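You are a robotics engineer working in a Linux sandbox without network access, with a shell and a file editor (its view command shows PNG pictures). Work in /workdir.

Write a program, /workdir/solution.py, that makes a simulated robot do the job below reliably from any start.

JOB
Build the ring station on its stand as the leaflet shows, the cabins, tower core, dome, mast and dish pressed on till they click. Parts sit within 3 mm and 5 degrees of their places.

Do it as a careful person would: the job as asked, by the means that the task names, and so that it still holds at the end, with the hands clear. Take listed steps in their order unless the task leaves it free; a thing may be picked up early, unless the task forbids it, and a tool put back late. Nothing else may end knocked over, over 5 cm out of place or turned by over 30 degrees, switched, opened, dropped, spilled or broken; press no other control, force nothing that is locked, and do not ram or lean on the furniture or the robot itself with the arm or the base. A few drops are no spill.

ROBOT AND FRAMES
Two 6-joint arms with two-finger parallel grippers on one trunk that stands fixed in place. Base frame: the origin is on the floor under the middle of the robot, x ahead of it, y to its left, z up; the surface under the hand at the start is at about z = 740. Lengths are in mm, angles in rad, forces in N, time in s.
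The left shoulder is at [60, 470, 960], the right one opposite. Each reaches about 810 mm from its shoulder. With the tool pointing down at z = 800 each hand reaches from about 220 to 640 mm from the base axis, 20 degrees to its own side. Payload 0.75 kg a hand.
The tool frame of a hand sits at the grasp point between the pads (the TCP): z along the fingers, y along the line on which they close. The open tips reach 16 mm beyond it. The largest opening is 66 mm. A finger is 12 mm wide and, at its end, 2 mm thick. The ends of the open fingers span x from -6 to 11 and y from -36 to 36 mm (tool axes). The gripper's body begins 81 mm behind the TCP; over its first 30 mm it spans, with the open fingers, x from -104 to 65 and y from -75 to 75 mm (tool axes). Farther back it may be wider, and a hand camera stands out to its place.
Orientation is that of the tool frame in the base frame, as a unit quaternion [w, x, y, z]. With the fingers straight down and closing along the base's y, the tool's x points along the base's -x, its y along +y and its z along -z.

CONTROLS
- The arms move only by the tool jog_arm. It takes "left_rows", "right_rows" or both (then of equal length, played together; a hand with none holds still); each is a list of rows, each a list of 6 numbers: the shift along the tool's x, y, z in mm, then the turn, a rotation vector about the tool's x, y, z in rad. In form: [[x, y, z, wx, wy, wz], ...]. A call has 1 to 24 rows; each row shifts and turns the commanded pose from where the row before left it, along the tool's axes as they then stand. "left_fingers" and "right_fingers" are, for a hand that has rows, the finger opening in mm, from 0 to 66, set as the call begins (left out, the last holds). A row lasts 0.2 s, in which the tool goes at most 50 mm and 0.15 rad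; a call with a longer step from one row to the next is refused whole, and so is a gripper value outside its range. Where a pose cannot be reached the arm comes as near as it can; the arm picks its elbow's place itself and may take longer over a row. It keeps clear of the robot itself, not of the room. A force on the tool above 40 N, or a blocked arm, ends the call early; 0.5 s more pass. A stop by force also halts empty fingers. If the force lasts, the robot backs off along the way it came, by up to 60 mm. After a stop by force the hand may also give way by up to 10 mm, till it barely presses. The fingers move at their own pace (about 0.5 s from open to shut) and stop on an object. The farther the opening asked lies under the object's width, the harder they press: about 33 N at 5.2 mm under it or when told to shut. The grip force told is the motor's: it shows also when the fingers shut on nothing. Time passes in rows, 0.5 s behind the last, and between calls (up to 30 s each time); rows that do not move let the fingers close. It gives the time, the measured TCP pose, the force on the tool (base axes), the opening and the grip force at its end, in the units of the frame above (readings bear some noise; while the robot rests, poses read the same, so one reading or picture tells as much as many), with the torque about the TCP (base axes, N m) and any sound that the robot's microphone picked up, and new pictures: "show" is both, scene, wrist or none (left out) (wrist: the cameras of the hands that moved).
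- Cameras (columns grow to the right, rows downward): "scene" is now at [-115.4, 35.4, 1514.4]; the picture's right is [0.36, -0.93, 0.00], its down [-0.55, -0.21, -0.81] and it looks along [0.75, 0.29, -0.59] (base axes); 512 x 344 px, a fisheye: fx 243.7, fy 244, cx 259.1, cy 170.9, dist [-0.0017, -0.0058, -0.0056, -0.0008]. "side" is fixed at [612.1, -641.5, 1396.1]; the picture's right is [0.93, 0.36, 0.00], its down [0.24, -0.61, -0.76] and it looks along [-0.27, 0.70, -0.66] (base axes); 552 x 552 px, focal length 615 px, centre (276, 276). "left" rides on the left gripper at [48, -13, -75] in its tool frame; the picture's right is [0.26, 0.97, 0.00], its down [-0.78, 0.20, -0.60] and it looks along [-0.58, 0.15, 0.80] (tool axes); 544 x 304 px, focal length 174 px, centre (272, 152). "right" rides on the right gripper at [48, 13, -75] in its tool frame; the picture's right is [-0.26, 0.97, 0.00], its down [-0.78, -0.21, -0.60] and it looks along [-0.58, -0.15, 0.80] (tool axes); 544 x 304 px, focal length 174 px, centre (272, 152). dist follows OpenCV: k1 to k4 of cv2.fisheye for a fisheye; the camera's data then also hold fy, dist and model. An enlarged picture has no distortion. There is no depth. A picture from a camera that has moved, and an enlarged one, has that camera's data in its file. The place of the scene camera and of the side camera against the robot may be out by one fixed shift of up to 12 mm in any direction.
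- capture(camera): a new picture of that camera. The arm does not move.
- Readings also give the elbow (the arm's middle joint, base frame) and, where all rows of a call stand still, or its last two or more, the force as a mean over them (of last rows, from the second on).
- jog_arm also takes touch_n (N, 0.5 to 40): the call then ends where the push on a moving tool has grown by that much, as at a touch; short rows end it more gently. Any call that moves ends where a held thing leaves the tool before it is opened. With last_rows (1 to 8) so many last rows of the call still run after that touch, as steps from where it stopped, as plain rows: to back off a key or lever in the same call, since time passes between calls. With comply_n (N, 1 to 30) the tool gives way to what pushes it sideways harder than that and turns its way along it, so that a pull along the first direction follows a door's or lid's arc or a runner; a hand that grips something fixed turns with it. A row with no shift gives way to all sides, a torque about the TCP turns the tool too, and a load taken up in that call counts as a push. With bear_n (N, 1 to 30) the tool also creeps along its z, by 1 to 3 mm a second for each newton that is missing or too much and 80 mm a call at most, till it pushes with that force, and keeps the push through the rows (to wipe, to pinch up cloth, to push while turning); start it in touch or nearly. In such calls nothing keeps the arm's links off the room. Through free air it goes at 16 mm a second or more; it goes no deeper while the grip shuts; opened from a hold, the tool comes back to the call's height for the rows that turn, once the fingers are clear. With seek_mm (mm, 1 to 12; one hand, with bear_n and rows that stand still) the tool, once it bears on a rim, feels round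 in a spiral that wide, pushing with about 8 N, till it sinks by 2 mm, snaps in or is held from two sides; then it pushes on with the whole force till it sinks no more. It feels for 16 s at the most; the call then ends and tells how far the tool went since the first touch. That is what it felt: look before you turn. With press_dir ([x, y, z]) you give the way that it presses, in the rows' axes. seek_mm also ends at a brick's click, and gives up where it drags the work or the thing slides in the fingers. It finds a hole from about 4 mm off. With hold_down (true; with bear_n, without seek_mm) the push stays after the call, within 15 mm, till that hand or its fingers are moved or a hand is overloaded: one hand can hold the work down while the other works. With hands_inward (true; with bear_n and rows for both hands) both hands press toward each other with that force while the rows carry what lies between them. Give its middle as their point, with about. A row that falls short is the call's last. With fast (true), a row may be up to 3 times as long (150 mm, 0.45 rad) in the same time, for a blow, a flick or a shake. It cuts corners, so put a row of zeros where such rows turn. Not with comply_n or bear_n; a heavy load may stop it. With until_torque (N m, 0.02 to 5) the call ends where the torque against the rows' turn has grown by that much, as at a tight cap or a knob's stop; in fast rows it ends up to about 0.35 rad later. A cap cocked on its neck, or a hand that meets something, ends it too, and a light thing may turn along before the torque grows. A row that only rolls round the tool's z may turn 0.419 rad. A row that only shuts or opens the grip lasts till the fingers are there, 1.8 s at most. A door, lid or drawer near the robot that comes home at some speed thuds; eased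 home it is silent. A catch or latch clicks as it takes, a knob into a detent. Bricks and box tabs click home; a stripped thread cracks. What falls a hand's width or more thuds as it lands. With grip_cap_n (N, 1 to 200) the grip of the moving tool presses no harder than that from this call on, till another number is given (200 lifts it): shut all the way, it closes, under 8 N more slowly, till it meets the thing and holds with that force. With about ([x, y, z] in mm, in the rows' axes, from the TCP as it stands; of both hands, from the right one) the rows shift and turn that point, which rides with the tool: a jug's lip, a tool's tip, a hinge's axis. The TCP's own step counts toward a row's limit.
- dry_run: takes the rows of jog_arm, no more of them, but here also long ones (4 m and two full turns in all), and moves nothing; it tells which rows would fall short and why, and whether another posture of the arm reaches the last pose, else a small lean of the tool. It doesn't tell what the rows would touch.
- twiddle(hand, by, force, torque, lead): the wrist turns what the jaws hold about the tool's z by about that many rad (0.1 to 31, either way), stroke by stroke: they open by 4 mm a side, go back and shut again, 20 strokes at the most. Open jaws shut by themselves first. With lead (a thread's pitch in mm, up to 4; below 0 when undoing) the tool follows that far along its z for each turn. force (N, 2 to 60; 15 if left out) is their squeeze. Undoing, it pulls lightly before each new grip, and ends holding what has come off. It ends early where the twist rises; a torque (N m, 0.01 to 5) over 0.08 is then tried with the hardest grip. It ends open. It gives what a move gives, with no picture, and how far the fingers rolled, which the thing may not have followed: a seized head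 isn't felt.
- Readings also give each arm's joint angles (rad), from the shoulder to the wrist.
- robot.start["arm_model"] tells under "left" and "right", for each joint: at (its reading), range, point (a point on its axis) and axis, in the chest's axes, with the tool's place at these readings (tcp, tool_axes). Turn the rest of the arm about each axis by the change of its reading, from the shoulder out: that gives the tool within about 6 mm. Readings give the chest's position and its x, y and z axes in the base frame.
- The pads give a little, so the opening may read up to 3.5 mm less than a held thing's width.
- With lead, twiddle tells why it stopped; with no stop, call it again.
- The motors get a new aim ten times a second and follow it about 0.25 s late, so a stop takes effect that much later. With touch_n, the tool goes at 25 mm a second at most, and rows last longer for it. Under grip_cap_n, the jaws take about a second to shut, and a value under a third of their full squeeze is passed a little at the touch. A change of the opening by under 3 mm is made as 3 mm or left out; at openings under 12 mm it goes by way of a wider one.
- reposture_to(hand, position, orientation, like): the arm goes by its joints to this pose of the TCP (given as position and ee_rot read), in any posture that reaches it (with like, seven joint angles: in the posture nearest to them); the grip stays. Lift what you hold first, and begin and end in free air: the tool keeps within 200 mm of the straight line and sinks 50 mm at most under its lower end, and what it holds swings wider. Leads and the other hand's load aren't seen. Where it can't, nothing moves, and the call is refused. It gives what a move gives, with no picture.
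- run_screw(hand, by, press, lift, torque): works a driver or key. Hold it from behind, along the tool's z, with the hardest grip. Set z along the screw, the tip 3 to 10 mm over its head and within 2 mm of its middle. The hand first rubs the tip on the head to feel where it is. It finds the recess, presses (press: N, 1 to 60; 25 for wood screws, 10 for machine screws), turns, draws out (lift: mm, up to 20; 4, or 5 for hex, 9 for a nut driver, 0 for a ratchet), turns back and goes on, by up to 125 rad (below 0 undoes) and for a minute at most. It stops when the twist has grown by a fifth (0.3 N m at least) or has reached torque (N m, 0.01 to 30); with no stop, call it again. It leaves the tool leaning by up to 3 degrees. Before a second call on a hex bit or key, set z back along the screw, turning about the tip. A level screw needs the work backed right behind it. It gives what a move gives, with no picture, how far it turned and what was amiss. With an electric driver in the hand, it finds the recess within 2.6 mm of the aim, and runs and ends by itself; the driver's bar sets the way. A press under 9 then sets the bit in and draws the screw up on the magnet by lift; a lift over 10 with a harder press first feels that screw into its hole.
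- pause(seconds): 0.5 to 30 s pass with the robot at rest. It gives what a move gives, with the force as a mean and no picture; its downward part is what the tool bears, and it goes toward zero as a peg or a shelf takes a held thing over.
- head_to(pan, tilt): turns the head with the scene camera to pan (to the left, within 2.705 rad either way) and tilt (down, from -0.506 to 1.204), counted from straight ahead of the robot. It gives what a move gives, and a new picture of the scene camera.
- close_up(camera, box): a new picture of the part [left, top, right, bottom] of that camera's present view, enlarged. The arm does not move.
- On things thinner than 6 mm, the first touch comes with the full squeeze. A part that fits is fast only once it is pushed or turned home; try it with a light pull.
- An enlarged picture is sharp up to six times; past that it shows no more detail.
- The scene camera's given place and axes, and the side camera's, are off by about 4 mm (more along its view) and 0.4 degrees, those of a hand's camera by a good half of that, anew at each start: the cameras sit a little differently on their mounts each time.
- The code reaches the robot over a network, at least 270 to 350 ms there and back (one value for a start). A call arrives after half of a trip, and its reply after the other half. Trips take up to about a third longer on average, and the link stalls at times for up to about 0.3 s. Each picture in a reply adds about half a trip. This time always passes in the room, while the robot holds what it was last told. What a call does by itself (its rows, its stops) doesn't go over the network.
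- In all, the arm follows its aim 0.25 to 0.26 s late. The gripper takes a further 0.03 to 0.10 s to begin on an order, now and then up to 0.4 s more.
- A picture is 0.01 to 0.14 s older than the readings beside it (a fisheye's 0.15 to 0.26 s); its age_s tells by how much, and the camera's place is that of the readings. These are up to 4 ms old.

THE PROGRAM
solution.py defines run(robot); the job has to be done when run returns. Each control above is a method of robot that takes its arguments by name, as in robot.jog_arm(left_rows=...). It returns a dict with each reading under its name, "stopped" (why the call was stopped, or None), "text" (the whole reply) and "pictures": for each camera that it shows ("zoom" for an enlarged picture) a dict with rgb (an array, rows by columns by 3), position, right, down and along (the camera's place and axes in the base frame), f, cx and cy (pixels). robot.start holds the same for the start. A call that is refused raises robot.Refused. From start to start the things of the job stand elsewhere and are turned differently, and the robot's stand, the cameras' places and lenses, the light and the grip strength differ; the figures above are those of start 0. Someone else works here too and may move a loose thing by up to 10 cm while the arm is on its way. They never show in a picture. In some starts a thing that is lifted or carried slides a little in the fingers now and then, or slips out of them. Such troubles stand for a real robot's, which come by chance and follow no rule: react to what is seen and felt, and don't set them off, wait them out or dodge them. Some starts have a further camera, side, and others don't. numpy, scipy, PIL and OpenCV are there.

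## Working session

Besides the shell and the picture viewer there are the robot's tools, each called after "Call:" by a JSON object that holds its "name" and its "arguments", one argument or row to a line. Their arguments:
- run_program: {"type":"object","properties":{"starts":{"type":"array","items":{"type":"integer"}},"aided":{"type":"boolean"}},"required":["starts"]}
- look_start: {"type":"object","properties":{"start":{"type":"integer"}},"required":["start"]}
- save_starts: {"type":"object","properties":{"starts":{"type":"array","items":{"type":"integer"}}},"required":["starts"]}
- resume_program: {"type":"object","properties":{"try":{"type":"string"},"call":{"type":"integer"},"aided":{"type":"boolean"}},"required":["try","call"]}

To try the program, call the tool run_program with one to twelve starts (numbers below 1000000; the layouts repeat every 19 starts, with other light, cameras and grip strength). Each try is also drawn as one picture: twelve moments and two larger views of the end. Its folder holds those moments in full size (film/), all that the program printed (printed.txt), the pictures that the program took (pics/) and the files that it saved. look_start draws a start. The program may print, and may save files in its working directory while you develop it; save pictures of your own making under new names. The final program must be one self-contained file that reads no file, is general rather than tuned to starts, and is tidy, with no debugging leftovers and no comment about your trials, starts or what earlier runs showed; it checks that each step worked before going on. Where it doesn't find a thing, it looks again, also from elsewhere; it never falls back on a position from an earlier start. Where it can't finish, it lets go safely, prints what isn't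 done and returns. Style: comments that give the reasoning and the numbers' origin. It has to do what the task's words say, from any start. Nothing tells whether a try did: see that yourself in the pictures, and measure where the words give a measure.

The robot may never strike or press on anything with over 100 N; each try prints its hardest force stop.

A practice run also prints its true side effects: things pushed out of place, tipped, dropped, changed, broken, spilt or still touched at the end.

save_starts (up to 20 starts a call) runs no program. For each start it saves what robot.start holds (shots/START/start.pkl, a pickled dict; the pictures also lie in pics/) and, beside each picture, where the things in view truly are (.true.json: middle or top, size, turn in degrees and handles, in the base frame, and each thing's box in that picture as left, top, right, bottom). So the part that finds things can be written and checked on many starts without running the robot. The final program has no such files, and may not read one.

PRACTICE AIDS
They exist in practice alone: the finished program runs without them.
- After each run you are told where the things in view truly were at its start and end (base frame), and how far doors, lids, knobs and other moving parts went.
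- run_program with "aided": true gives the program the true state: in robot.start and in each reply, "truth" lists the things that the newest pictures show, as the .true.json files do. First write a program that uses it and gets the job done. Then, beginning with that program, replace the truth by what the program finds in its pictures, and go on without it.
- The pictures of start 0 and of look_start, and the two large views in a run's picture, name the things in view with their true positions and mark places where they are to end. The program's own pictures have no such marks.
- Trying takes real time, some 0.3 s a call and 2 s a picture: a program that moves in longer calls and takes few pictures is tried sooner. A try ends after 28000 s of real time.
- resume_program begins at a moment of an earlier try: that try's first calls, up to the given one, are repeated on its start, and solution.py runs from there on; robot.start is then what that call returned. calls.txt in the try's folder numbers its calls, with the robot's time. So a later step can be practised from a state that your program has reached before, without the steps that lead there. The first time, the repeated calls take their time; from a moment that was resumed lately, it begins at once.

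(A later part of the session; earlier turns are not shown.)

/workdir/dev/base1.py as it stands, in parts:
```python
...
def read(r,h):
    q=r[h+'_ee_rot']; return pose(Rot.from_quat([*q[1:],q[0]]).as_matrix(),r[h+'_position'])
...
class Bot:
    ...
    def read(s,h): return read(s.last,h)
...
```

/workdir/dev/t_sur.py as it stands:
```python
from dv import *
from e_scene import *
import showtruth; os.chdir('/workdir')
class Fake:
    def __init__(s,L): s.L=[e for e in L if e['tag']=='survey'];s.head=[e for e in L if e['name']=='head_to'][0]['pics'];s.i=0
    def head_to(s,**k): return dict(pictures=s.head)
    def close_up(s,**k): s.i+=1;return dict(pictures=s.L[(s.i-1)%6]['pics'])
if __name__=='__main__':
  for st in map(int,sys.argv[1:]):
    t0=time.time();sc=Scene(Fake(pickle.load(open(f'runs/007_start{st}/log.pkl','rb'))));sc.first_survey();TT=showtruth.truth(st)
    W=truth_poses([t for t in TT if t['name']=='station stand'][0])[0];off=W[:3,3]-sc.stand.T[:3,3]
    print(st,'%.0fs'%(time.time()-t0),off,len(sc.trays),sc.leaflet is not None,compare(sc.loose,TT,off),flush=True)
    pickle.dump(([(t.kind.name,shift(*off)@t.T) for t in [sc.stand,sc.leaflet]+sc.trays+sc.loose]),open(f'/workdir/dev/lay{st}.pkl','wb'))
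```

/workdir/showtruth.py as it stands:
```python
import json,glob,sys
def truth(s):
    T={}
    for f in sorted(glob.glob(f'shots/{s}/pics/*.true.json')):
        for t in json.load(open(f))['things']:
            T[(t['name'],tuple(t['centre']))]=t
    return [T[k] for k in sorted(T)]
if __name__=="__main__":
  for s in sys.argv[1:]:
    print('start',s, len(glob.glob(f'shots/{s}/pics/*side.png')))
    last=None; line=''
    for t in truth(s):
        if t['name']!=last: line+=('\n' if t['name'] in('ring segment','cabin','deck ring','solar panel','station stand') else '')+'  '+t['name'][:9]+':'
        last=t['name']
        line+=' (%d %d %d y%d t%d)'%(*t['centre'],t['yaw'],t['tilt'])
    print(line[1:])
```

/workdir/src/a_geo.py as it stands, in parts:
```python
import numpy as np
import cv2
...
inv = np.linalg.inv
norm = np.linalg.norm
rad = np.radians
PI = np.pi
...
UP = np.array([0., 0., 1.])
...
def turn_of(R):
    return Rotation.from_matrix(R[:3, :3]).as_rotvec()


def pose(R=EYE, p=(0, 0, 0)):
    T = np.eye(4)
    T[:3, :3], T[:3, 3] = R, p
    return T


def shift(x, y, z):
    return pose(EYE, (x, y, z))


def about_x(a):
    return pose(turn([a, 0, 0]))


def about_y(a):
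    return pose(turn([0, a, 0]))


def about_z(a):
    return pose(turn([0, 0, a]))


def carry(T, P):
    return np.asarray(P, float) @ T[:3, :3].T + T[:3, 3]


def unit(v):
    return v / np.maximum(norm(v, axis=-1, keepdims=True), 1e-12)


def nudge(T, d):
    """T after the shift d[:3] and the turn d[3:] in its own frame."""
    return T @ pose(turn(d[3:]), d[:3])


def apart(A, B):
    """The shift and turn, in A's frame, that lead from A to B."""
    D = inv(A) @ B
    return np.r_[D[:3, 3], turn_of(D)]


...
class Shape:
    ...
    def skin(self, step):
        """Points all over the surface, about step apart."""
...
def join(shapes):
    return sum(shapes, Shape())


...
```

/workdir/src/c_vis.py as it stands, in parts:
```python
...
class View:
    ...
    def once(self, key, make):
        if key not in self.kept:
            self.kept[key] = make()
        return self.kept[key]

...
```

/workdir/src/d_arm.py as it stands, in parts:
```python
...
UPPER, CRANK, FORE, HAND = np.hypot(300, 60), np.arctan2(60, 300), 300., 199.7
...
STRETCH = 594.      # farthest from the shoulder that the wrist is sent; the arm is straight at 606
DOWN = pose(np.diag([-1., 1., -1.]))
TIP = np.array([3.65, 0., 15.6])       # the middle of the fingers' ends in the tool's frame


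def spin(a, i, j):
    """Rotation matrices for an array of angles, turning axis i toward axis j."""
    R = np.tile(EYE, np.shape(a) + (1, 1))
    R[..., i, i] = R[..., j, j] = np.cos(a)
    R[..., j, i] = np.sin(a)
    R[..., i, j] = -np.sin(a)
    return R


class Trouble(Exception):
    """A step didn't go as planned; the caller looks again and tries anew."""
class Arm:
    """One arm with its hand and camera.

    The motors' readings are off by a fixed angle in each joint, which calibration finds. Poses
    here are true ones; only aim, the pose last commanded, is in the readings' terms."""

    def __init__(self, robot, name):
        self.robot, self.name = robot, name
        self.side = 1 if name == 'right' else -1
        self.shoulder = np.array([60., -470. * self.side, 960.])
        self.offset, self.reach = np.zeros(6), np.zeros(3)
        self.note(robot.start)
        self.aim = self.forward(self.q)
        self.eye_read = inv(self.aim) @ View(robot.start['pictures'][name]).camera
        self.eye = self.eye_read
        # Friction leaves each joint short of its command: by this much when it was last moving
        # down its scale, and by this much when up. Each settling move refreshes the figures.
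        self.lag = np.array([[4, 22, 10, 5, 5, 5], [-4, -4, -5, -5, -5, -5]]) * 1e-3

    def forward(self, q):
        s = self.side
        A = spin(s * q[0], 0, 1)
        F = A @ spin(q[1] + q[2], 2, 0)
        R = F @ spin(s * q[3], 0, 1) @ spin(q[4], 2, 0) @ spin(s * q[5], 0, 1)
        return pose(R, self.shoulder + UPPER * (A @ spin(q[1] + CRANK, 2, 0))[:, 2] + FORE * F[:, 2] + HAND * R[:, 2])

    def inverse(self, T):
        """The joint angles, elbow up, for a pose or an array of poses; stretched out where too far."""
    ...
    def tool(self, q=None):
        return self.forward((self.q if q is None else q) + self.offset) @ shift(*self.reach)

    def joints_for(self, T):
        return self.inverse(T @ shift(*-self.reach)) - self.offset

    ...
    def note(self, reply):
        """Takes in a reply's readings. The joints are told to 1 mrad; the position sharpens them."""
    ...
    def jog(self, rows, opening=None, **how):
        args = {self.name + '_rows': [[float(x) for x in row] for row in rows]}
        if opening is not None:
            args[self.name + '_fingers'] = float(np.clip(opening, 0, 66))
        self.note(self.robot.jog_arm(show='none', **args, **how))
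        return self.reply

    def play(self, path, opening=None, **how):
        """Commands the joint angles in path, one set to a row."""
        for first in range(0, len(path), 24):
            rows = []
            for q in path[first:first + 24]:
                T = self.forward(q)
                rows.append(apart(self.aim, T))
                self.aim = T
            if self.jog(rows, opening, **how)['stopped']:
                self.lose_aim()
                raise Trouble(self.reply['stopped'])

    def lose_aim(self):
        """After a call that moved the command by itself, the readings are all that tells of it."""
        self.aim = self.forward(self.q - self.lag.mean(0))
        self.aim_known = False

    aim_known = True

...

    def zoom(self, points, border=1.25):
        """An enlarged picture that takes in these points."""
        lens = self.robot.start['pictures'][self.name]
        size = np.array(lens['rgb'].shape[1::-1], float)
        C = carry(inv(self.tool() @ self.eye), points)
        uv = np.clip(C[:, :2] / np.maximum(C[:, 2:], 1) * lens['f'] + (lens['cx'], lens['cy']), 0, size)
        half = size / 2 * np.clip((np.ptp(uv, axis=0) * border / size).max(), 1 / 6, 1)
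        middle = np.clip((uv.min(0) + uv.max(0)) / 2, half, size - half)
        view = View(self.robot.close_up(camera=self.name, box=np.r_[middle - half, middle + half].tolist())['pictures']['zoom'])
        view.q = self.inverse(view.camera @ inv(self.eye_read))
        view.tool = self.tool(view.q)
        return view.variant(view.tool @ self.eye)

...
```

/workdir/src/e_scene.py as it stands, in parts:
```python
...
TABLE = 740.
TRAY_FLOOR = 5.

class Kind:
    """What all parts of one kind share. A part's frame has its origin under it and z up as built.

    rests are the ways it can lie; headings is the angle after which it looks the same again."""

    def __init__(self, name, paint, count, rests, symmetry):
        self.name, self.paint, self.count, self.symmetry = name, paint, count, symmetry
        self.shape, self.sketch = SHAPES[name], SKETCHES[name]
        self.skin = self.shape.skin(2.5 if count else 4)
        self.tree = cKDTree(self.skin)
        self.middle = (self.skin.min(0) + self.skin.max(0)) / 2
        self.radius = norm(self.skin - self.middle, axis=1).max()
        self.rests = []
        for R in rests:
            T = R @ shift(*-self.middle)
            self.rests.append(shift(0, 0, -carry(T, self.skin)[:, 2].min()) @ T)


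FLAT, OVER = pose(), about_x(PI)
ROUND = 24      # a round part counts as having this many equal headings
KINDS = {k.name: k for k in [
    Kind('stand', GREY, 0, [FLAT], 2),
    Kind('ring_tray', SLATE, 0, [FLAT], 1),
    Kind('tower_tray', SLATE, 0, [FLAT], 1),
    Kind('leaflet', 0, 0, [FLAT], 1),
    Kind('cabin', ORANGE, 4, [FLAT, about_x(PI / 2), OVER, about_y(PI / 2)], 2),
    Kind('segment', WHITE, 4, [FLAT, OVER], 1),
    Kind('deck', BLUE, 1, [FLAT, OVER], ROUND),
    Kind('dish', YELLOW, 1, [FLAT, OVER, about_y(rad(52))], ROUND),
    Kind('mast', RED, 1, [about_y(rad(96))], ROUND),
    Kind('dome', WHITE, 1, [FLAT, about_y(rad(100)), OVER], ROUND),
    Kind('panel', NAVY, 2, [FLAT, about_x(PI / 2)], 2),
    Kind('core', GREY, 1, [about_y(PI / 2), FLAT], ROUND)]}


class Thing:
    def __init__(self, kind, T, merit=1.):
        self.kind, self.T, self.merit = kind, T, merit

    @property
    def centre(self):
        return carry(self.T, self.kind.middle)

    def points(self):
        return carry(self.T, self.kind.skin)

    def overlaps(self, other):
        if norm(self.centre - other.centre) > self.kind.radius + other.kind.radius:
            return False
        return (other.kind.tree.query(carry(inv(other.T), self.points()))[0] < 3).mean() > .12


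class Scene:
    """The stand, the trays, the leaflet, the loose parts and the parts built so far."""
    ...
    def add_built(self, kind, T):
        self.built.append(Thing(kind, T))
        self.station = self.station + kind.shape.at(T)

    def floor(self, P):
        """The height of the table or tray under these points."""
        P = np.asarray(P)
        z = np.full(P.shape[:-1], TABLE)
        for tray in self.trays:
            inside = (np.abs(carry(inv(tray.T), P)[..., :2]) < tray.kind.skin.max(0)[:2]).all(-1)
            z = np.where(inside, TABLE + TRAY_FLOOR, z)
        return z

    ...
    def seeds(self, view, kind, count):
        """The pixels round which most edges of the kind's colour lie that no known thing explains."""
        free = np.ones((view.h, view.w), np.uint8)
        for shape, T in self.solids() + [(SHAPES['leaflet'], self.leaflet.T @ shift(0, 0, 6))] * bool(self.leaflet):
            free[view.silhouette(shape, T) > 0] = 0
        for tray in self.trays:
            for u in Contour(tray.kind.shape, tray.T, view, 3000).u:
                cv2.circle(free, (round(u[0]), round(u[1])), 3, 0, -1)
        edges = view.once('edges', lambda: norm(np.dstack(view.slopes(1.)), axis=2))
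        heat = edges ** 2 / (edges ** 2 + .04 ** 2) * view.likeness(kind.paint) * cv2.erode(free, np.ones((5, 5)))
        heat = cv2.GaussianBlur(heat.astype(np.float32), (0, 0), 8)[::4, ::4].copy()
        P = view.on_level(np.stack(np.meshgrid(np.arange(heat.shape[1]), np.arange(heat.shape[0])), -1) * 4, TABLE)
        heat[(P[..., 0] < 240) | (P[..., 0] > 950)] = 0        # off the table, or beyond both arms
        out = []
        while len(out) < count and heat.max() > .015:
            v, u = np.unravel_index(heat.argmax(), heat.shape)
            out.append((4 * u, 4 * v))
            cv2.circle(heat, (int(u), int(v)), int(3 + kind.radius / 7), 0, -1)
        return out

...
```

```bash
cd /workdir/src; python3 - <<'E'
s=open('d_arm.py').read()
i=s.index("        # Friction leaves each joint short");j=s.index("    def forward(self")
s=s[:i]+"        self.aim_known = False\n\n"+s[j:]
s=s.replace("        self.aim = self.forward(self.q)\n        self.eye_read = inv(self.aim) @","        self.aim = self.q\n        self.eye_read = inv(self.forward(self.q)) @")
s=s.replace("only aim, the pose last commanded, is in the readings' terms.","q and aim are the joint angles as read and as last commanded.")
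i=s.index("    def play(self");j=s.index("    def zoom(self")
s=s[:i]+'''    def within_reach(self, T):
        """T, drawn toward the shoulder if the arm would be overstretched."""
        w = T[:3, 3] - HAND * T[:3, 2] - self.shoulder
        return shift(*-unit(w) * max(0, norm(w) - STRETCH + 12)) @ T

    def jacobian(self, point):
        """How a point of the tool moves and how the tool turns (base axes) with each joint."""
        T = self.tool()
        return np.array([np.r_[carry(U, point) - carry(T, point), turn_of(U @ inv(T))]
                         for U in (self.tool(self.q + d) for d in np.eye(6) * 1e-4)]).T * 1e4

    def lag(self, q):
        """Friction and weight leave each joint off its command: by the first row when it last moved
        down its scale, by the second when up. Measured in free air; the shoulder's grows with reach."""
        r = UPPER * np.sin(q[1] + CRANK) + FORE * np.sin(q[1] + q[2])
        return np.array([[2.8, .073 * r, 11, 2, 4, 3], [-2.8, .027 * (r - 290), .5, -2, -1.5, -4]]) * 1e-3

    def lead(self, q, aim, goal):
        """The command that takes the joints from q, held by aim, to goal."""
        step, now = goal - q, q - aim
        lag = np.where(step > 0, *self.lag(goal)[::-1])
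        # A joint that already trails about as expected just goes on; the others first take up their slack.
        lag = np.where(np.abs(now - self.lag(q)[(step > 0) * 1, range(6)]) < SLACK_DOUBT, now + lag - self.lag(q)[(step > 0) * 1, range(6)], lag)
        return np.where(np.abs(step) > 1e-4, goal - lag, aim)

    def command(self, aim):
        """An absolute move. Unlike a jog it leaves no drift in the command, so the fine work is done by it."""
        T = self.forward(aim)
        x, y, z, w = Rotation.from_matrix(T[:3, :3]).as_quat()
        try:
            self.note(self.robot.reposture_to(hand=self.name, position=T[:3, 3].tolist(), orientation=[w, x, y, z],
                                              like=np.insert(aim, 2, 0).tolist()))
        except self.robot.Refused as refusal:
            raise Trouble(f'a move was refused ({refusal})')
        self.aim, self.aim_known = aim, True
        self.check()

    def check(self):
        if self.reply['stopped']:
            self.lose_aim()
            raise Trouble(self.reply['stopped'])

    def lose_aim(self):
        """After a call that moved the command by itself, the readings are all that tells of it."""
        self.aim, self.aim_known = self.q - self.lag(self.q).mean(0), False

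    def follow(self, stops, pace=40., opening=None, **how):
        """Runs through the joint angles in stops at pace mm a row, easing in and out."""
        aims, q = [self.aim], self.q
        for stop in stops:
            aims += [self.lead(q, aims[-1], q + (stop - q) * .1)]
            aims += [self.lead(q + (stop - q) * .1, aims[-1], stop)]
            q = stop
        fine = np.concatenate([np.linspace(a, b, 10, endpoint=False) for a, b in zip(aims, aims[1:])] + [aims[-1:]])
        poses = [self.forward(q) for q in fine]
        steps = np.array([apart(A, B) for A, B in zip(poses, poses[1:])])
        run = np.r_[0, np.cumsum(np.maximum(norm(steps[:, :3], axis=1) / pace, norm(steps[:, 3:], axis=1) / .13))]
        n = int(run[-1] + 1)
        shares = np.minimum(np.minimum(np.arange(1, n + 3), np.arange(n + 2, 0, -1)), 2.5) if n > 3 else np.ones(n)
        at = np.r_[0, np.cumsum(shares)] / shares.sum() * run[-1]
        path = np.array([np.interp(at, run, column) for column in fine.T]).T
        rows = [apart(self.forward(a), self.forward(b)) for a, b in zip(path, path[1:])]
        for first in range(0, len(rows), 24):
            self.jog(rows[first:first + 24], opening, **how)
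            self.check()
        self.aim = path[-1]
        if norm(self.forward(self.q)[:3, 3] - self.forward(self.aim)[:3, 3]) > 60:
            self.lose_aim()
            raise Trouble('the arm fell short')

    def line(self, T, pace=15., **how):
        """A straight move."""
        A = self.tool()
        d = apart(A, T)
        n = int(norm(d[:3]) / 15) + 1
        self.follow([self.joints_for(nudge(A, d * (k + 1) / n)) for k in range(n)], pace, **how)

    def rise(self, mm, pace=15., **how):
        self.line(self.within_reach(shift(0, 0, mm) @ self.tool()), pace, **how)

    def miss(self, T, point):
        """What the point (tool frame) and the tool's orientation lack of T, in base axes."""
        now = self.tool()
        return np.r_[carry(T, point) - carry(now, point), turn_of(T @ inv(now))]

    def settle(self, T, point, within, tries=5):
        """Corrects by the readings until the six parts of the miss are within these bounds.

        Every joint that moves lands a little off, more so after turning back, so each correction
        uses the set of joints that promises the least remaining error."""
        for _ in range(tries):
            e = self.miss(T, point) / within
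            if e @ e < 1:
                return
            J = self.jacobian(point) / np.array(within)[:, None]
            best = e @ e, None
            for chosen in JOINT_SETS:
                dq = np.zeros(6)
                dq[chosen] = np.linalg.solve(J[:, chosen].T @ J[:, chosen] + np.eye(len(chosen)) * 1e3, J[:, chosen].T @ e)
                aim = self.lead(self.q, self.aim, self.q + dq)
                scatter = LANDING * (dq != 0) + .12 * np.abs(aim - self.aim - dq)
                best = min(best, (((J @ dq - e) ** 2).sum() + ((J * scatter) ** 2).sum(), aim), key=lambda b: b[0])
            if best[1] is None:
                return
            self.command(best[1])

    def grip(self, opening, **how):
        self.jog([[0] * 6] * 2, opening, **how)

'''+s[j:]
s=s.replace('''def spin(a, i, j):''','''# How far each joint's lag strays from its usual value, and how far it lands from where it is sent (rad).
SLACK_DOUBT = np.array([1.5, 6, 3, 1.5, 2, 2]) * 1e-3
LANDING = np.array([.3, .8, .5, .7, .7, 1]) * 1e-3
JOINT_SETS = [[j for j in range(6) if k >> j & 1] for k in range(1, 64)]


def spin(a, i, j):''').replace("in the tool's frame\n\n\n# How far","in the tool's frame\n# How far")
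s=s.replace("""        lag = np.where(step > 0, *self.lag(goal)[::-1])
        # A joint that already trails about as expected just goes on; the others first take up their slack.
        lag = np.where(np.abs(now - self.lag(q)[(step > 0) * 1, range(6)]) < SLACK_DOUBT, now + lag - self.lag(q)[(step > 0) * 1, range(6)], lag)
        return np.where(np.abs(step) > 1e-4, goal - lag, aim)
""","""        here, there = (np.where(step > 0, *self.lag(a)[::-1]) for a in (q, goal))
        # A joint that already trails about as expected just goes on; the others first take up their slack.
        lag = there + np.where(np.abs(now - here) < SLACK_DOUBT, now - here, 0)
        return np.where(np.abs(step) > 2e-5, goal - lag, aim)
""")
open('d_arm.py','w').write(s)
E
sed -n 1,30p d_arm.py; grep -n "reposture" -r ../runs/014_start3/calls.txt | head -3; tail -c 1500 ../runs/014_start3/log.txt
```

```text
from c_vis import *

# ---------------------------------------------------------------------------------------------
# The arms
# ---------------------------------------------------------------------------------------------

# Link lengths and joint ranges as robot.start["arm_model"] gives them. The upper arm is cranked.
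UPPER, CRANK, FORE, HAND = np.hypot(300, 60), np.arctan2(60, 300), 300., 199.7
LOW = np.array([-3.05, -1.81, .2, -3.05, .2, -3.05])       # the wrist's pitch stays off its dead point at 0
HIGH = np.array([3.05, 1.22, 3.1, 3.05, 2.19, 3.05])
STRETCH = 594.      # farthest from the shoulder that the wrist is sent; the arm is straight at 606
DOWN = pose(np.diag([-1., 1., -1.]))
TIP = np.array([3.65, 0., 15.6])       # the middle of the fingers' ends in the tool's frame
# How far each joint's lag strays from its usual value, and how far it lands from where it is sent (rad).
SLACK_DOUBT = np.array([1.5, 6, 3, 1.5, 2, 2]) * 1e-3
LANDING = np.array([.3, .8, .5, .7, .7, 1]) * 1e-3
JOINT_SETS = [[j for j in range(6) if k >> j & 1] for k in range(1, 64)]


def spin(a, i, j):
    """Rotation matrices for an array of angles, turning axis i toward axis j."""
    R = np.tile(EYE, np.shape(a) + (1, 1))
    R[..., i, i] = R[..., j, j] = np.cos(a)
    R[..., j, i] = np.sin(a)
    R[..., i, j] = -np.sin(a)
    return R


class Trouble(Exception):
    """A step didn't go as planned; the caller looks again and tries anew."""
3:3 7.9 s reposture_to
4:4 9.0 s reposture_to
5:5 10.1 s reposture_to
```

```bash
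cd /workdir/src; python3 - <<'E'
s=open('d_arm.py').read()
s=s.replace("        self.aim_known = False\n\n","\n").replace("self.aim, self.aim_known = aim, True","self.aim = aim").replace("self.aim, self.aim_known = self.q - self.lag(self.q).mean(0), False","self.aim = self.q - self.lag(self.q).mean(0)")
open('d_arm.py','w').write(s)
s=open('e_scene.py').read()
i=s.index("class Kind:");j=s.index("class Thing:")
s=s[:i]+'''class Kind:
    """What all parts of one kind share. A part's frame has its origin under it and z up as built.

    rests are the ways it can lie, the usual one first. symmetry counts the turns about z after which
    it looks the same. pinches are the places to hold it by: (middle, closing line, width, how far the
    fingertips reach past the middle, cost)."""

    def __init__(self, name, paint, count, rests, symmetry, pinches=()):
        self.name, self.paint, self.count, self.symmetry, self.pinches = name, paint, count, symmetry, pinches
        self.shape, self.sketch = SHAPES[name], SKETCHES[name]
        self.skin = self.shape.skin(2 if count else 10 if name == 'leaflet' else 3)
        self.tree = cKDTree(self.skin)
        self.middle = (self.skin.min(0) + self.skin.max(0)) / 2
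        self.radius = norm(self.skin - self.middle, axis=1).max()
        self.spins = np.array([about_z(2 * PI * k / symmetry) for k in range(symmetry)])
        self.rests = []
        for R in rests:
            T = R @ shift(*-self.middle)
            self.rests.append(shift(0, 0, -carry(T, self.skin)[:, 2].min()) @ T)

    def lying(self, T):
        """Which rest the pose T is nearest to, and all poses that look like T and lie in that way."""
        poses, ups = T @ self.spins, np.array([R[2, :3] for R in self.rests])
        if self.symmetry == ROUND:       # a round part's x axis is put where the rests have it
            poses = T @ about_z(np.arctan2(-T[2, 1], -T[2, 0])) @ self.spins
        alike = poses[:, 2, :3] @ ups.T
        k = alike.max(0).argmax()
        return k, poses if abs(ups[k][2]) > .99 else poses[[alike[:, k].argmax()]]


FLAT, OVER = pose(), about_x(PI)
ROUND = 24      # a round part counts as having this many equal headings
ACROSS, ALONG = (0, 1, 0), (1, 0, 0)
KINDS = {k.name: k for k in [
    Kind('stand', GREY, 0, [FLAT], 2),
    Kind('ring_tray', SLATE, 0, [FLAT], 1),
    Kind('tower_tray', SLATE, 0, [FLAT], 1),
    Kind('leaflet', 0, 0, [FLAT], 1),
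    Kind('cabin', ORANGE, 4, [FLAT, about_x(PI / 2), OVER, about_y(PI / 2)], 2,
         [((0, 0, 10), ACROSS, 19.7, 6, 0), ((0, 0, 10), ALONG, 41.5, 6, .5)]),
    Kind('segment', WHITE, 4, [FLAT, OVER], 1,
         [((80.6 * np.cos(a) - 80, 80.6 * np.sin(a), 4.75), (np.cos(a), np.sin(a), 0), 17, 3.5, 4 * a * a)
          for a in rad([0, 10, -10, 20, -20, 29, -29])]),
    Kind('deck', BLUE, 1, [FLAT, OVER], ROUND, [((0, 0, 5), ACROSS, 50, 3.5, 0)]),
    Kind('dish', YELLOW, 1, [FLAT, OVER, about_y(rad(52))], ROUND, [((0, 0, 16), ACROSS, 36, 5, 0)]),
    Kind('mast', RED, 1, [about_y(rad(96))], ROUND, [((0, 0, 22), ACROSS, 9.6, 3.5, 0), ((0, 0, 27), ACROSS, 9.6, 3.5, .5)]),
    Kind('dome', WHITE, 1, [FLAT, about_y(rad(100)), OVER], ROUND, [((0, 0, 6), ACROSS, 34, 4.5, 0)]),
    Kind('panel', NAVY, 2, [FLAT, about_x(PI / 2)], 2,
         [((0, 0, 66), ACROSS, 4, 6, 0), ((0, 0, 66), ALONG, 32, 5, .7), ((0, 0, 50), ALONG, 32, 5, 1)]),
    Kind('core', GREY, 1, [about_y(PI / 2), FLAT], ROUND, [((0, 0, 24), ACROSS, 28, 7, 0), ((0, 0, 38), ACROSS, 28, 5, 1)])]}


'''+s[j:]
s=s.replace("heat[(P[..., 0] < 240) | (P[..., 0] > 950)] = 0        # off the table, or beyond both arms",
 "heat[(P[..., 0] < 240) | (np.hypot(P[..., 0] - 60, np.abs(P[..., 1]) - 470) > 780) | (np.abs(P[..., 1]) > 750)] = 0")
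open('e_scene.py','w').write(s)
E
cat > f_plan.py <<'E'
from e_scene import *

# ---------------------------------------------------------------------------------------------
# Planning: which hand takes which part how, so that it can also put it in its place
# ---------------------------------------------------------------------------------------------

# The hand in the tool's frame. A finger's sections: z, x from and to, y from and to (outward from its pad).
FINGER = np.array([[-81, -19, 19, 8, 28], [-58, -19, 25, 8, 29], [-48, -19, 23, 8, 29], [-37, -19.5, 19.5, 4.9, 24.2],
                   [15.6, -2, 9, 0, 2.6]])
# Its body, wrist, camera housing and camera, each as its least and its greatest corner.
BOXES = np.array([[(-36, -75, -111), (36, 75, -81)], [(-42, -50, -230), (42, 50, -111)],
                  [(-106, -24, -135), (-36, 24, -88)], [(36, -27, -105), (66, 27, -68)]], float)
CORNERS = np.array([[(b[i, 0], b[j, 1], b[k, 2]) for i in (0, 1) for j in (0, 1) for k in (0, 1)] for b in BOXES]).reshape(-1, 3)
BODY_ROOM = 5.      # the body keeps this much more room than the fingertips, being farther from where the camera aims
PLAY = 4.           # room between each open finger and the part


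def hand_gap(P, narrow, wide):
    """About how far the nearest of the points (tool frame) is from the hand, while it opens from narrow to wide."""
    gap = 50.
    x, y, z = P[(np.abs(P[:, 0]) < 50) & (P[:, 2] > -81) & (P[:, 2] < 60)].T
    if len(x):
        x0, x1, y0, y1 = (np.interp(z, FINGER[:, 0], FINGER[:, k]) for k in range(1, 5))
        gap = np.max([x0 - x, x - x1, y0 + narrow / 2 - np.abs(y), np.abs(y) - y1 - wide / 2, z - 15.6], 0).min()
    P = P[P[:, 2] < -30]
    for low, high in BOXES if len(P) else ():
        gap = min(gap, np.maximum(low - P, P - high).max(1).min() - BODY_ROOM)
    return gap


def tightness(gap, least=-1.):
    return np.inf if gap < least else max(0, 2.5 - gap) ** 2 / 2


class Space:
    """Everything that a hand or a carried part could run into, as points."""

    def __init__(self, scene, without=None):
        self.scene = scene
        fixed = [t.points() for t in [scene.stand, scene.leaflet] + scene.trays + scene.loose if t and t is not without]
        P = np.concatenate(fixed + [carry(scene.stand.T, t.points()) for t in scene.built if t is not without])
        self.P = P[P[:, 2] > TABLE + TRAY_FLOOR + 1.5]
        self.tree = cKDTree(self.P)
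        self.coarse = self.P[np.unique(np.round(self.P / 8), axis=0, return_index=True)[1]]

    def gap(self, T, narrow, wide, fine=True):
        """The room round a hand at T: to things, and to the table or tray under it."""
        near = self.P[np.abs(self.P - T[:3, 3]).max(1) < 70] if fine else self.P[:0]
        gap = hand_gap(carry(inv(T), np.r_[near, self.coarse]), narrow, wide)
        tips = carry(T, [(x, y, 15.6) for x in (-2, 9) for y in (-wide / 2 - 2, wide / 2 + 2)])
        body = carry(T, CORNERS)
        return min(gap, (tips[:, 2] - self.scene.floor(tips)).min() + 1.5, body[:, 2].min() - TABLE - TRAY_FLOOR - BODY_ROOM)

    def part_gap(self, kind, T):
        return self.tree.query(carry(T, kind.skin[::5]), distance_upper_bound=40)[0].min()

    def cost(self, T, width, least=-1.):
        """What it costs to have the hand come down to T and go up again, open round a part that wide."""
        gap = np.inf
        for lift in (0, 12, 35):
            gap = min(gap, self.gap(shift(0, 0, lift) @ T, width + 1, min(width + 2 * PLAY, 66)))
            if gap < least:
                break
        return tightness(gap, least)


class Grasp:
    """G is the tool's pose in the part's frame."""

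    def __init__(self, G, width, cost):
        self.G, self.width, self.cost = G, width, cost


@lru_cache(None)
def grasps(kind, rest):
    """The ways to hold a part that lies so: each level pinch, either way round, leaning about the closing line."""
    R, out = kind.rests[rest], []
    up = R[2, :3]
    for middle, line, width, depth, cost in kind.pinches:
        if abs(up @ line) > .2:
            continue
        for y in (np.array(line, float), -np.array(line, float)):
            z = -unit(up - (up @ y) * y)
            for lean in rad(np.arange(-91, 92, 7)):
                G = pose(np.c_[np.cross(y, z), y, z], middle) @ about_y(lean) @ shift(*depth * UP - TIP)
                # The fingertips' lower corner stays a millimetre above the floor.
                lift = max(0, 1.2 - carry(R @ G, [(-1.1, 0, 15.6), (8.4, 0, 15.6)])[:, 2].min())
                G = shift(*lift * up) @ G
                clear = carry(R @ G, CORNERS)[:, 2].min() > BODY_ROOM + 2
                if clear and lift < 3.2 and hand_gap(carry(inv(G), kind.skin), width + 2 * PLAY, 66) > 0:
                    out.append(Grasp(G, width, cost + (lean / .8) ** 2 + (lift / 2.5) ** 2))
    return out


class Choices:
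    """One hand's poses for each grasp (rows) of a part at each of some poses (columns), with their costs.

    Reach is costed for all at once. Room is slow to reckon, so it is added only where a plan would use it."""

    def __init__(self, arm, space, grasps, poses, least=-1., above=0.):
        self.arm, self.space, self.grasps, self.poses, self.least = arm, space, grasps, poses, least
        self.tools = np.einsum('kij,bjl->bkil', poses, np.array([g.G for g in grasps]))
        strain = np.maximum(arm.strain(self.tools), arm.strain(shift(0, 0, above) @ self.tools)) if above else arm.strain(self.tools)
        self.costs = strain + .5 * np.arccos(np.clip(-self.tools[..., 2, 2], -1, 1)) ** 2
        self.known = np.zeros(self.costs.shape, bool)

    def confirm(self, b, k):
        """True if that cost was final already."""
        if self.known[b, k]:
            return True
        self.known[b, k] = True
        self.costs[b, k] += self.space.cost(self.tools[b, k], self.grasps[b].width, self.least)
        return False

    def best(self):
        """The final cost and the column of each grasp's best pose."""
        for b, row in enumerate(self.costs):
            while np.isfinite(row.min()) and not self.confirm(b, row.argmin()):
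                pass
        return self.costs.min(1), self.costs.argmin(1)


class Plan:
    """arm takes thing, which lies at source, by grasp and brings it to target: into its place, or else onto the table."""

    def __init__(self, cost, arm, thing, grasp, source, target, place):
        self.cost, self.arm, self.thing, self.grasp = cost, arm, thing, grasp
        self.source, self.target, self.place = source, target, place


class Planner:
    RELAY = 5.      # the cost of setting a part down and taking it anew

    def __init__(self, scene, arms):
        self.scene, self.arms = scene, arms

    def picks(self, arm, thing, space):
        """The grasps by which that hand can take the thing, with their costs and the thing's pose for each."""
        rest, poses = thing.kind.lying(thing.T)
        options = grasps(thing.kind, rest)
        costs, k = Choices(arm, space, options, poses).best()
        costs = costs + [g.cost + thing.failures(arm, g) for g in options]
        return [(costs[b], options[b], poses[k[b]]) for b in np.argsort(costs) if np.isfinite(costs[b])]

    def fittings(self, arm, kind, options, places, space):
        """For each grasp: the cost of its best way into one of the places, the part's pose there, and the place."""
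        poses = np.concatenate([self.scene.stand.T @ place @ kind.spins for place in places])
        costs, k = Choices(arm, space, options, poses, least=.5, above=30).best()
        return [(cost, poses[i], places[i // kind.symmetry]) for cost, i in zip(costs, k)]

    def direct(self, thing, places, arms):
        space, plans = Space(self.scene, thing), []
        for arm in arms:
            picks = self.picks(arm, thing, space)
            if picks:
                ends = self.fittings(arm, thing.kind, [p[1] for p in picks], places, space)
                plans += [Plan(a + b, arm, thing, grasp, source, target, place)
                          for (a, grasp, source), (b, target, place) in zip(picks, ends)]
        return min(plans, key=lambda p: p.cost, default=None)

    def spots(self, kind, rest, space):
        """Poses on bare table or tray, between the arms, where a part has room to be set down."""
        out = []
        for x in np.arange(310, 580, 30):
            for y in np.arange(-330, 271, 30):
                if space.tree.query((x, y, TABLE + 10))[0] > 22:
                    for a in np.arange(24) * PI / 12:
                        out.append(shift(x, y, self.scene.floor((x, y, 0))) @ about_z(a) @ kind.rests[rest])
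        return np.array(out)

    def by_relay(self, thing, places, arms, held=None):
        """The first half of the best way that sets the thing down once, for the other hand or another grasp."""
        kind, space, best = thing.kind, Space(self.scene, thing), None
        firsts = [(arm, held or self.picks(arm, thing, space)[:40]) for arm in arms]
        for rest in RELAY_RESTS.get(kind.name, (0,)):
            spots = self.spots(kind, rest, space)
            same = kind.symmetry if abs(kind.rests[rest][2, 2]) > .99 else 1
            halves = [[], []]
            for arm, picks in firsts:
                if picks:
                    halves[0].append((Choices(arm, space, [p[1] for p in picks], spots, 1.), np.array([p[0] for p in picks]), picks))
            for arm in self.arms:
                options = grasps(kind, rest)
                costs = np.array([f[0] + g.cost for f, g in zip(self.fittings(arm, kind, options, places, space), options)])
                keep = [b for b in np.argsort(costs)[:25] if np.isfinite(costs[b])]
                if keep:
                    halves[1].append((Choices(arm, space, [options[b] for b in keep], spots, 1.), costs[keep], None))
            if not all(halves):
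                continue
            crowding = np.full(len(spots) // same, np.nan)
            members = np.arange(len(spots)).reshape(-1, same, 24 // same).transpose(0, 2, 1).reshape(-1, same)
            for _ in range(1500):
                totals = [np.array([(c.costs + extra[:, None]).min(0) for c, extra, _ in half]) for half in halves]
                total = sum(t.min(0)[members].min(1) for t in totals) + np.nan_to_num(crowding, nan=0, posinf=np.inf)
                n = total.argmin()
                if not total[n] < (best.cost - self.RELAY if best else np.inf):
                    break
                if np.isnan(crowding[n]):
                    for m in np.argsort(total)[:40]:
                        crowding[m] = tightness(space.part_gap(kind, spots[members[m, 0]]) / 6, 1)
                    continue
                chosen = []
                for half, t in zip(halves, totals):
                    h, i = np.unravel_index(t[:, members[n]].argmin(), (len(half), same))
                    choices, extra, picks = half[h]
                    chosen.append((choices, (choices.costs[:, members[n, i]] + extra).argmin(), members[n, i], picks))
                if all([choices.confirm(b, k) for choices, b, k, _ in chosen]):
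                    choices, b, k, picks = chosen[0]
                    best = Plan(total[n] + self.RELAY, choices.arm, thing, picks[b][1], picks[b][2], spots[k], None)
                    break
        return best

    def plan(self, things, places, arms=None):
        """The cheapest next move for any of the things, or None."""
        def cheapest(plans):
            return min((p for p in plans if p and np.isfinite(p.cost)), key=lambda p: p.cost, default=None)
        best = cheapest(self.direct(t, places, arms or self.arms) for t in things)
        for thing in sorted(things, key=lambda t: t.trouble):
            if best is None or best.place is not None and best.cost > self.RELAY + 3:
                best = cheapest([best, self.by_relay(thing, places, arms or self.arms)])
                if best:
                    break
        return best


RELAY_RESTS = {'core': (1,), 'panel': (1,), 'cabin': (0, 1)}     # the rests that a part is set down in, if not its first

# The leaflet's steps: each kind with its places in the stand's frame.
STEPS = [('segment', [about_z(PI / 4 + k * PI / 2) @ shift(80, 0, 48) for k in range(4)]),
         ('cabin', [about_z(k * PI / 2) @ shift(80, 0, 58) @ about_z(PI / 2) for k in range(4)]),
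         ('core', [shift(0, 0, 48)]),
         ('deck', [shift(0, 0, 92)]),
         ('dome', [shift(0, 0, 102)]),
         ('mast', [shift(0, 0, 116.5)]),
         ('dish', [shift(0, 0, 151.5)]),
         ('panel', [shift(48, 0, 48), shift(-48, 0, 48)])]
E
sed -i 's/^import numpy as np$/from functools import lru_cache\n\nimport numpy as np/' a_geo.py
python3 - <<'E'
s=open('e_scene.py').read()
s=s.replace("""        self.kind, self.T, self.merit = kind, T, merit
""","""        self.kind, self.T, self.merit = kind, T, merit
        self.failed = []        # the hands and grasps that didn't hold it

    @property
    def trouble(self):
        return len(self.failed)

    def failures(self, arm, grasp):
        \"\"\"The added cost of trying again what has failed before.\"\"\"
        return sum(1 + 3 * (a is arm and norm(apart(g.G, grasp.G) * (1, 1, 1, 20, 20, 20)) < 8) for a, g in self.failed)
""")
open('e_scene.py','w').write(s)
E
cd ../dev; (python3 t_sur.py 0 1 2 3 4 > /tmp/s1.txt 2>&1 & python3 t_sur.py 5 6 7 8 9 > /tmp/s2.txt 2>&1; wait); cat /tmp/s1.txt /tmp/s2.txt | tr '|' '\n' | grep -E "BAD|MISS|Err"
cat > t_plan.py <<'E'
from dv import *
from f_plan import *
import showtruth; os.chdir('/workdir')
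class FR: start=pickle.load(open('/workdir/shots/0/start.pkl','rb'))
def scene(st,move=(0,0)):
    L=pickle.load(open(f'dev/lay{st}.pkl','rb'));sc=Scene(None);T=[Thing(KINDS[n],t) for n,t in L]
    sc.stand,sc.leaflet,sc.trays,sc.loose=T[0],T[1],T[2:4],T[4:];sc.stand.T=shift(*move,0)@sc.stand.T
    return sc
def lean(T): return np.degrees(np.arccos(-T[2,2]))*(1 if T[2,0]<0 else -1)
if __name__=='__main__':
  arms=[Arm(FR,'left'),Arm(FR,'right')]
  for st in map(int,sys.argv[1:]):
    sc=scene(st);P=Planner(sc,arms);t0=time.time();out=[]
    for name,places in STEPS:
        places=list(places);n=0
        while places and n<12:
            n+=1
            p=P.plan([t for t in sc.loose if t.kind.name==name],places)
            if p is None: out.append(name+' NONE');break
            out.append('%s%s %.1f %d/%d%s'%(p.arm.name[0].upper(),name[:3],p.cost,lean(p.source@p.grasp.G),lean(p.target@p.grasp.G),'' if p.place is not None else '>(%d,%d)'%tuple(p.target[:2,3])))
            if p.place is None: p.thing.T=p.target
            else:
                sc.loose.remove(p.thing);sc.add_built(p.thing.kind,p.place);places=[x for x in places if x is not p.place]
    print(st,sc.stand.T[:2,3].round(),'%.0fs'%(time.time()-t0),' | '.join(out),flush=True)
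E
(python3 t_plan.py 0 1 2 3 4 > /tmp/s1.txt 2>&1 & python3 t_plan.py 5 6 7 8 9 > /tmp/s2.txt 2>&1; wait); cat /tmp/s1.txt /tmp/s2.txt
```

```text
dom 0.87 d2 z1 t19 BAD
cor 0.69 d918 z-4 t-1 BAD
dom 0.87 d4 z-2 t19 BAD
pan 0.58 d90 z-2 t-0 BAD
dom 0.69 d2 z-1 t18 BAD
dom 0.93 d5 z-2 t19 BAD
cor 0.60 d41 z9 t-14 BAD
Traceback (most recent call last):
  File "/workdir/dev/t_plan.py", line 18, in <module>
    p=P.plan([t for t in sc.loose if t.kind.name==name],places)
  File "/workdir/src/f_plan.py", line 220, in plan
    best = cheapest([best, self.by_relay(thing, places, arms or self.arms)])
                           ~~~~~~~~~~~~~^^^^^^^^^^^^^^^^^^^^^^^^^^^^^^^^^^
  File "/workdir/src/f_plan.py", line 184, in by_relay
    costs = np.array([f[0] + g.cost for f, g in zip(self.fittings(arm, kind, options, places, space), options)])
                                                    ~~~~~~~~~~~~~^^^^^^^^^^^^^^^^^^^^^^^^^^^^^^^^^^^
  File "/workdir/src/f_plan.py", line 148, in fittings
    costs, k = Choices(arm, space, options, poses, least=.5, above=30).best()
               ~~~~~~~^^^^^^^^^^^^^^^^^^^^^^^^^^^^^^^^^^^^^^^^^^^^^^^^
  File "/workdir/src/f_plan.py", line 102, in __init__
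    self.tools = np.einsum('kij,bjl->bkil', poses, np.array([g.G for g in grasps]))
                 ~~~~~~~~~^^^^^^^^^^^^^^^^^^^^^^^^^^^^^^^^^^^^^^^^^^^^^^^^^^^^^^^^^
ValueError: einstein sum subscripts string contains too many subscripts for operand 1
5 [ 526. -150.] 38s Rseg 2.8 28/28 | Rseg 7.3 28/28 | Lseg 5.9 -13/-14>(316,-83) | Rseg 0.1 7/7 | segment NONE | Rcab 0.2 -3/0 | Rcab 1.0 -22/-21 | Rcab 3.8 -35/-35 | Lcab 10.8 40/49>(370,60) | Rcab 1.4 27/28 | Rcor 2.7 20/-69 | Rdec 0.1 -7/-7 | Rdom 1.1 4/7 | Rmas 3.5 -26/75 | Rdis 0.2 11/14 | Rpan 0.0 1/0 | Rpan 2.5 -6/-7
6 [420. -66.] 58s Lseg 0.3 -7/-7 | Lseg 0.9 20/21 | Lseg 1.6 28/27 | Lseg 5.0 -1/0>(305,7) | Rseg 0.0 0/0 | Lcab 0.2 -13/-14 | Lcab 1.2 29/27 | Lcab 6.4 50/49 | Lcab 5.9 -2/-14>(310,30) | Rcab 0.1 -7/-7 | Rcor 2.6 28/-62 | Rdec 0.0 0/0 | Rdom 2.2 2/21 | Rmas 7.9 11/14>(479,-348) | Rmas 1.7 -20/75 | Rdis 0.0 -2/7 | Rpan 0.0 -1/0 | Lpan 5.7 -49/-56
Traceback (most recent call last):
  File "/workdir/dev/t_plan.py", line 18, in <module>
    p=P.plan([t for t in sc.loose if t.kind.name==name],places)
  File "/workdir/src/f_plan.py", line 220, in plan
    best = cheapest([best, self.by_relay(thing, places, arms or self.arms)])
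                           ~~~~~~~~~~~~~^^^^^^^^^^^^^^^^^^^^^^^^^^^^^^^^^^
  File "/workdir/src/f_plan.py", line 184, in by_relay
    costs = np.array([f[0] + g.cost for f, g in zip(self.fittings(arm, kind, options, places, space), options)])
                                                    ~~~~~~~~~~~~~^^^^^^^^^^^^^^^^^^^^^^^^^^^^^^^^^^^
  File "/workdir/src/f_plan.py", line 148, in fittings
    costs, k = Choices(arm, space, options, poses, least=.5, above=30).best()
               ~~~~~~~^^^^^^^^^^^^^^^^^^^^^^^^^^^^^^^^^^^^^^^^^^^^^^^^
  File "/workdir/src/f_plan.py", line 102, in __init__
    self.tools = np.einsum('kij,bjl->bkil', poses, np.array([g.G for g in grasps]))
                 ~~~~~~~~~^^^^^^^^^^^^^^^^^^^^^^^^^^^^^^^^^^^^^^^^^^^^^^^^^^^^^^^^^
ValueError: einstein sum subscripts string contains too many subscripts for operand 1
```

```bash
cd /workdir/dev; cat > /tmp/x.py <<'E'
import sys; sys.path.insert(0,'/workdir/dev')
from t_plan import *
for n,k in KINDS.items():
    if k.count: print(n,len(k.skin),[len(grasps(k,r)) for r in range(len(k.rests))],[sorted(set(int(lean(k.rests[r]@g.G)) for g in grasps(k,r)))[::max(1,len(set(int(lean(k.rests[r]@g.G)) for g in grasps(k,r)))-1)] for r in range(len(k.rests))])
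print([t.centre for t in scene(4).loose if t.kind.name=='core'])
sc=scene(5);arms=[Arm(FR,'left'),Arm(FR,'right')];P=Planner(sc,arms)
for t in sc.loose:
    if t.kind.name=='segment': print(t.centre,np.degrees(np.arctan2(t.T[1,0],t.T[0,0])),[len(P.picks(a,t,Space(sc,t))) for a in arms])
import cProfile,pstats
cProfile.run("P.plan([t for t in sc.loose if t.kind.name=='segment'][:4],STEPS[0][1][:1]);P.plan([t for t in sc.loose if t.kind.name=='mast'],STEPS[5][1][:1]);P.by_relay(sc.loose[0],STEPS[1][1],arms)",'/tmp/prof');pstats.Stats('/tmp/prof').sort_stats('cumtime').print_stats(14)
E
python3 /tmp/x.py | cut -c1-170
```

```text
cabin 1014 [56, 28, 56, 30] [[-42, 49], [-42, 49], [-42, 49], [-42, 56]]
segment 1812 [196, 196] [[-42, 49], [-42, 49]]
deck 1414 [28, 28] [[-42, 49], [-42, 49]]
dish 952 [30, 0, 30] [[-42, 56], [], [-42, 56]]
mast 370 [56] [[-42, 49]]
dome 1034 [28, 30, 30] [[-42, 49], [-42, 56], [-42, 56]]
panel 1323 [126, 0] [[-63, 84], []]
core 1684 [56, 64] [[-42, 49], [-49, 63]]
[array([448.71, 553.49, 754.68])]
[373.91 126.08 749.31] 0.3469500818894324 [162, 19]
[431.89 126.11 749.41] 0.28084450362714247 [150, 8]
[489.56 126.05 749.74] 0.42304342417708346 [125, 1]
[661.95 126.39 744.03] 112.28421857674094 [0, 0]
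Sat Dec 26 08:55:44 2026    /tmp/prof

         1178678 function calls (1168091 primitive calls) in 12.307 seconds

   Ordered by: cumulative time
   List reduced from 173 to 14 due to restriction <14>

   ncalls  tottime  percall  cumtime  percall filename:lineno(function)
        1    0.000    0.000   12.307   12.307 {built-in method builtins.exec}
        1    0.001    0.001   12.307   12.307 <string>:1(<module>)
    79257   10.229    0.000   10.229    0.000 {method 'reduce' of 'numpy.ufunc' objects}
    32464    0.015    0.000   10.148    0.000 {method 'max' of 'numpy.ndarray' objects}
        2    0.003    0.002    8.837    4.418 /workdir/src/f_plan.py:171(by_relay)
     9126    0.102    0.000    7.749    0.001 /workdir/src/e_scene.py:104(floor)
        2    0.000    0.000    7.383    3.692 /workdir/src/f_plan.py:213(plan)
     1911    0.003    0.000    6.377    0.003 /workdir/src/f_plan.py:107(confirm)
     1012    0.009    0.000    6.374    0.006 /workdir/src/f_plan.py:57(cost)
       27    0.007    0.000    6.365    0.236 /workdir/src/f_plan.py:115(best)
     2862    0.359    0.000    6.347    0.002 /workdir/src/f_plan.py:46(gap)
        3    0.040    0.013    5.472    1.824 /workdir/src/f_plan.py:161(spots)
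       14    0.003    0.000    4.984    0.356 /workdir/src/f_plan.py:137(picks)
```

```bash
cd /workdir/src; python3 - <<'E'
s=open('e_scene.py').read()
s=s.replace("< tray.kind.skin.max(0)[:2]).all(-1)","< tray.kind.half[:2]).all(-1)")
s=s.replace("        self.middle = (self.skin.min(0) + self.skin.max(0)) / 2\n","        self.middle, self.half = (self.skin.min(0) + self.skin.max(0)) / 2, np.ptp(self.skin, axis=0) / 2\n")
s=s.replace("[((0, 0, 16), ACROSS, 36, 5, 0)]","[((0, 0, 16), ACROSS, 36, 5, 0)]")
open('e_scene.py','w').write(s)
s=open('f_plan.py').read()
s=s.replace("lift < 3.2 and","lift < depth - .3 and").replace("(lift / 2.5) ** 2","2 * (lift / depth) ** 2")
s=s.replace("np.array([g.G for g in grasps]))","np.reshape([g.G for g in grasps], (-1, 4, 4)))")
s=s.replace("self.tools = np.einsum('kij,bjl->bkil', poses, np.reshape([g.G for g in grasps], (-1, 4, 4)))","self.tools = poses @ np.reshape([g.G for g in grasps], (-1, 1, 4, 4))")
open('f_plan.py','w').write(s)
E
cd ../dev; cat > /tmp/x.py <<'E'
import sys; sys.path.insert(0,'/workdir/dev')
from t_plan import *
sc=scene(5);arms=[Arm(FR,'left'),Arm(FR,'right')];P=Planner(sc,arms)
t=[t for t in sc.loose if t.centre[0]>650][0];sp=Space(sc,t);print(t.T,sc.leaflet.T[:3,3])
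G=grasps(t.kind,0);T=t.T@np.array([g.G for g in G]);s=arms[0].strain(T)
for b in np.argsort(s)[:8]: print(s[b],lean(T[b]),arms[0].inverse(T[b]),sp.gap(T[b],18,25),carry(T[b],TIP))
E
python3 /tmp/x.py | cut -c1-170
```

```text
[[ -0.38  -0.93   0.   658.44]
 [  0.93  -0.38  -0.   134.95]
 [  0.01   0.     1.   739.34]
 [  0.     0.     0.     1.  ]] [ 688.3  -185.06  740.  ]
inf 48.934828832951204 [ 0.72  1.44  0.29 -0.85  1.12  1.38] 1.506317872568502 [660.67 136.48 744.12]
inf 41.93505687484383 [ 0.69  1.46  0.2  -0.69  1.19  1.25] 1.5585459833495179 [660.4  136.37 743.72]
inf 34.9353571201871 [ 0.66  1.43  0.2  -0.56  1.23  1.16] 1.6167310554657206 [660.08 136.25 743.26]
inf 27.935785423603534 [ 0.63  1.41  0.2  -0.43  1.29  1.09] 1.6800056835085115 [659.75 136.11 742.77]
inf 20.93647182587935 [ 0.6   1.4   0.2  -0.31  1.35  1.02] 1.7474265885132354 [659.38 135.97 742.24]
inf 13.93780693447275 [ 0.57  1.39  0.2  -0.2   1.42  0.97] 1.8179886800753593 [659.01 135.81 741.69]
inf 6.941755521510752 [ 0.54  1.38  0.2  -0.1   1.5   0.93] 1.8906400399345102 [658.62 135.66 741.12]
inf -0.33525332985537265 [ 0.51  1.38  0.2  -0.    1.57  0.9 ] 2.001627279046943 [658.22 135.5  740.59]
```

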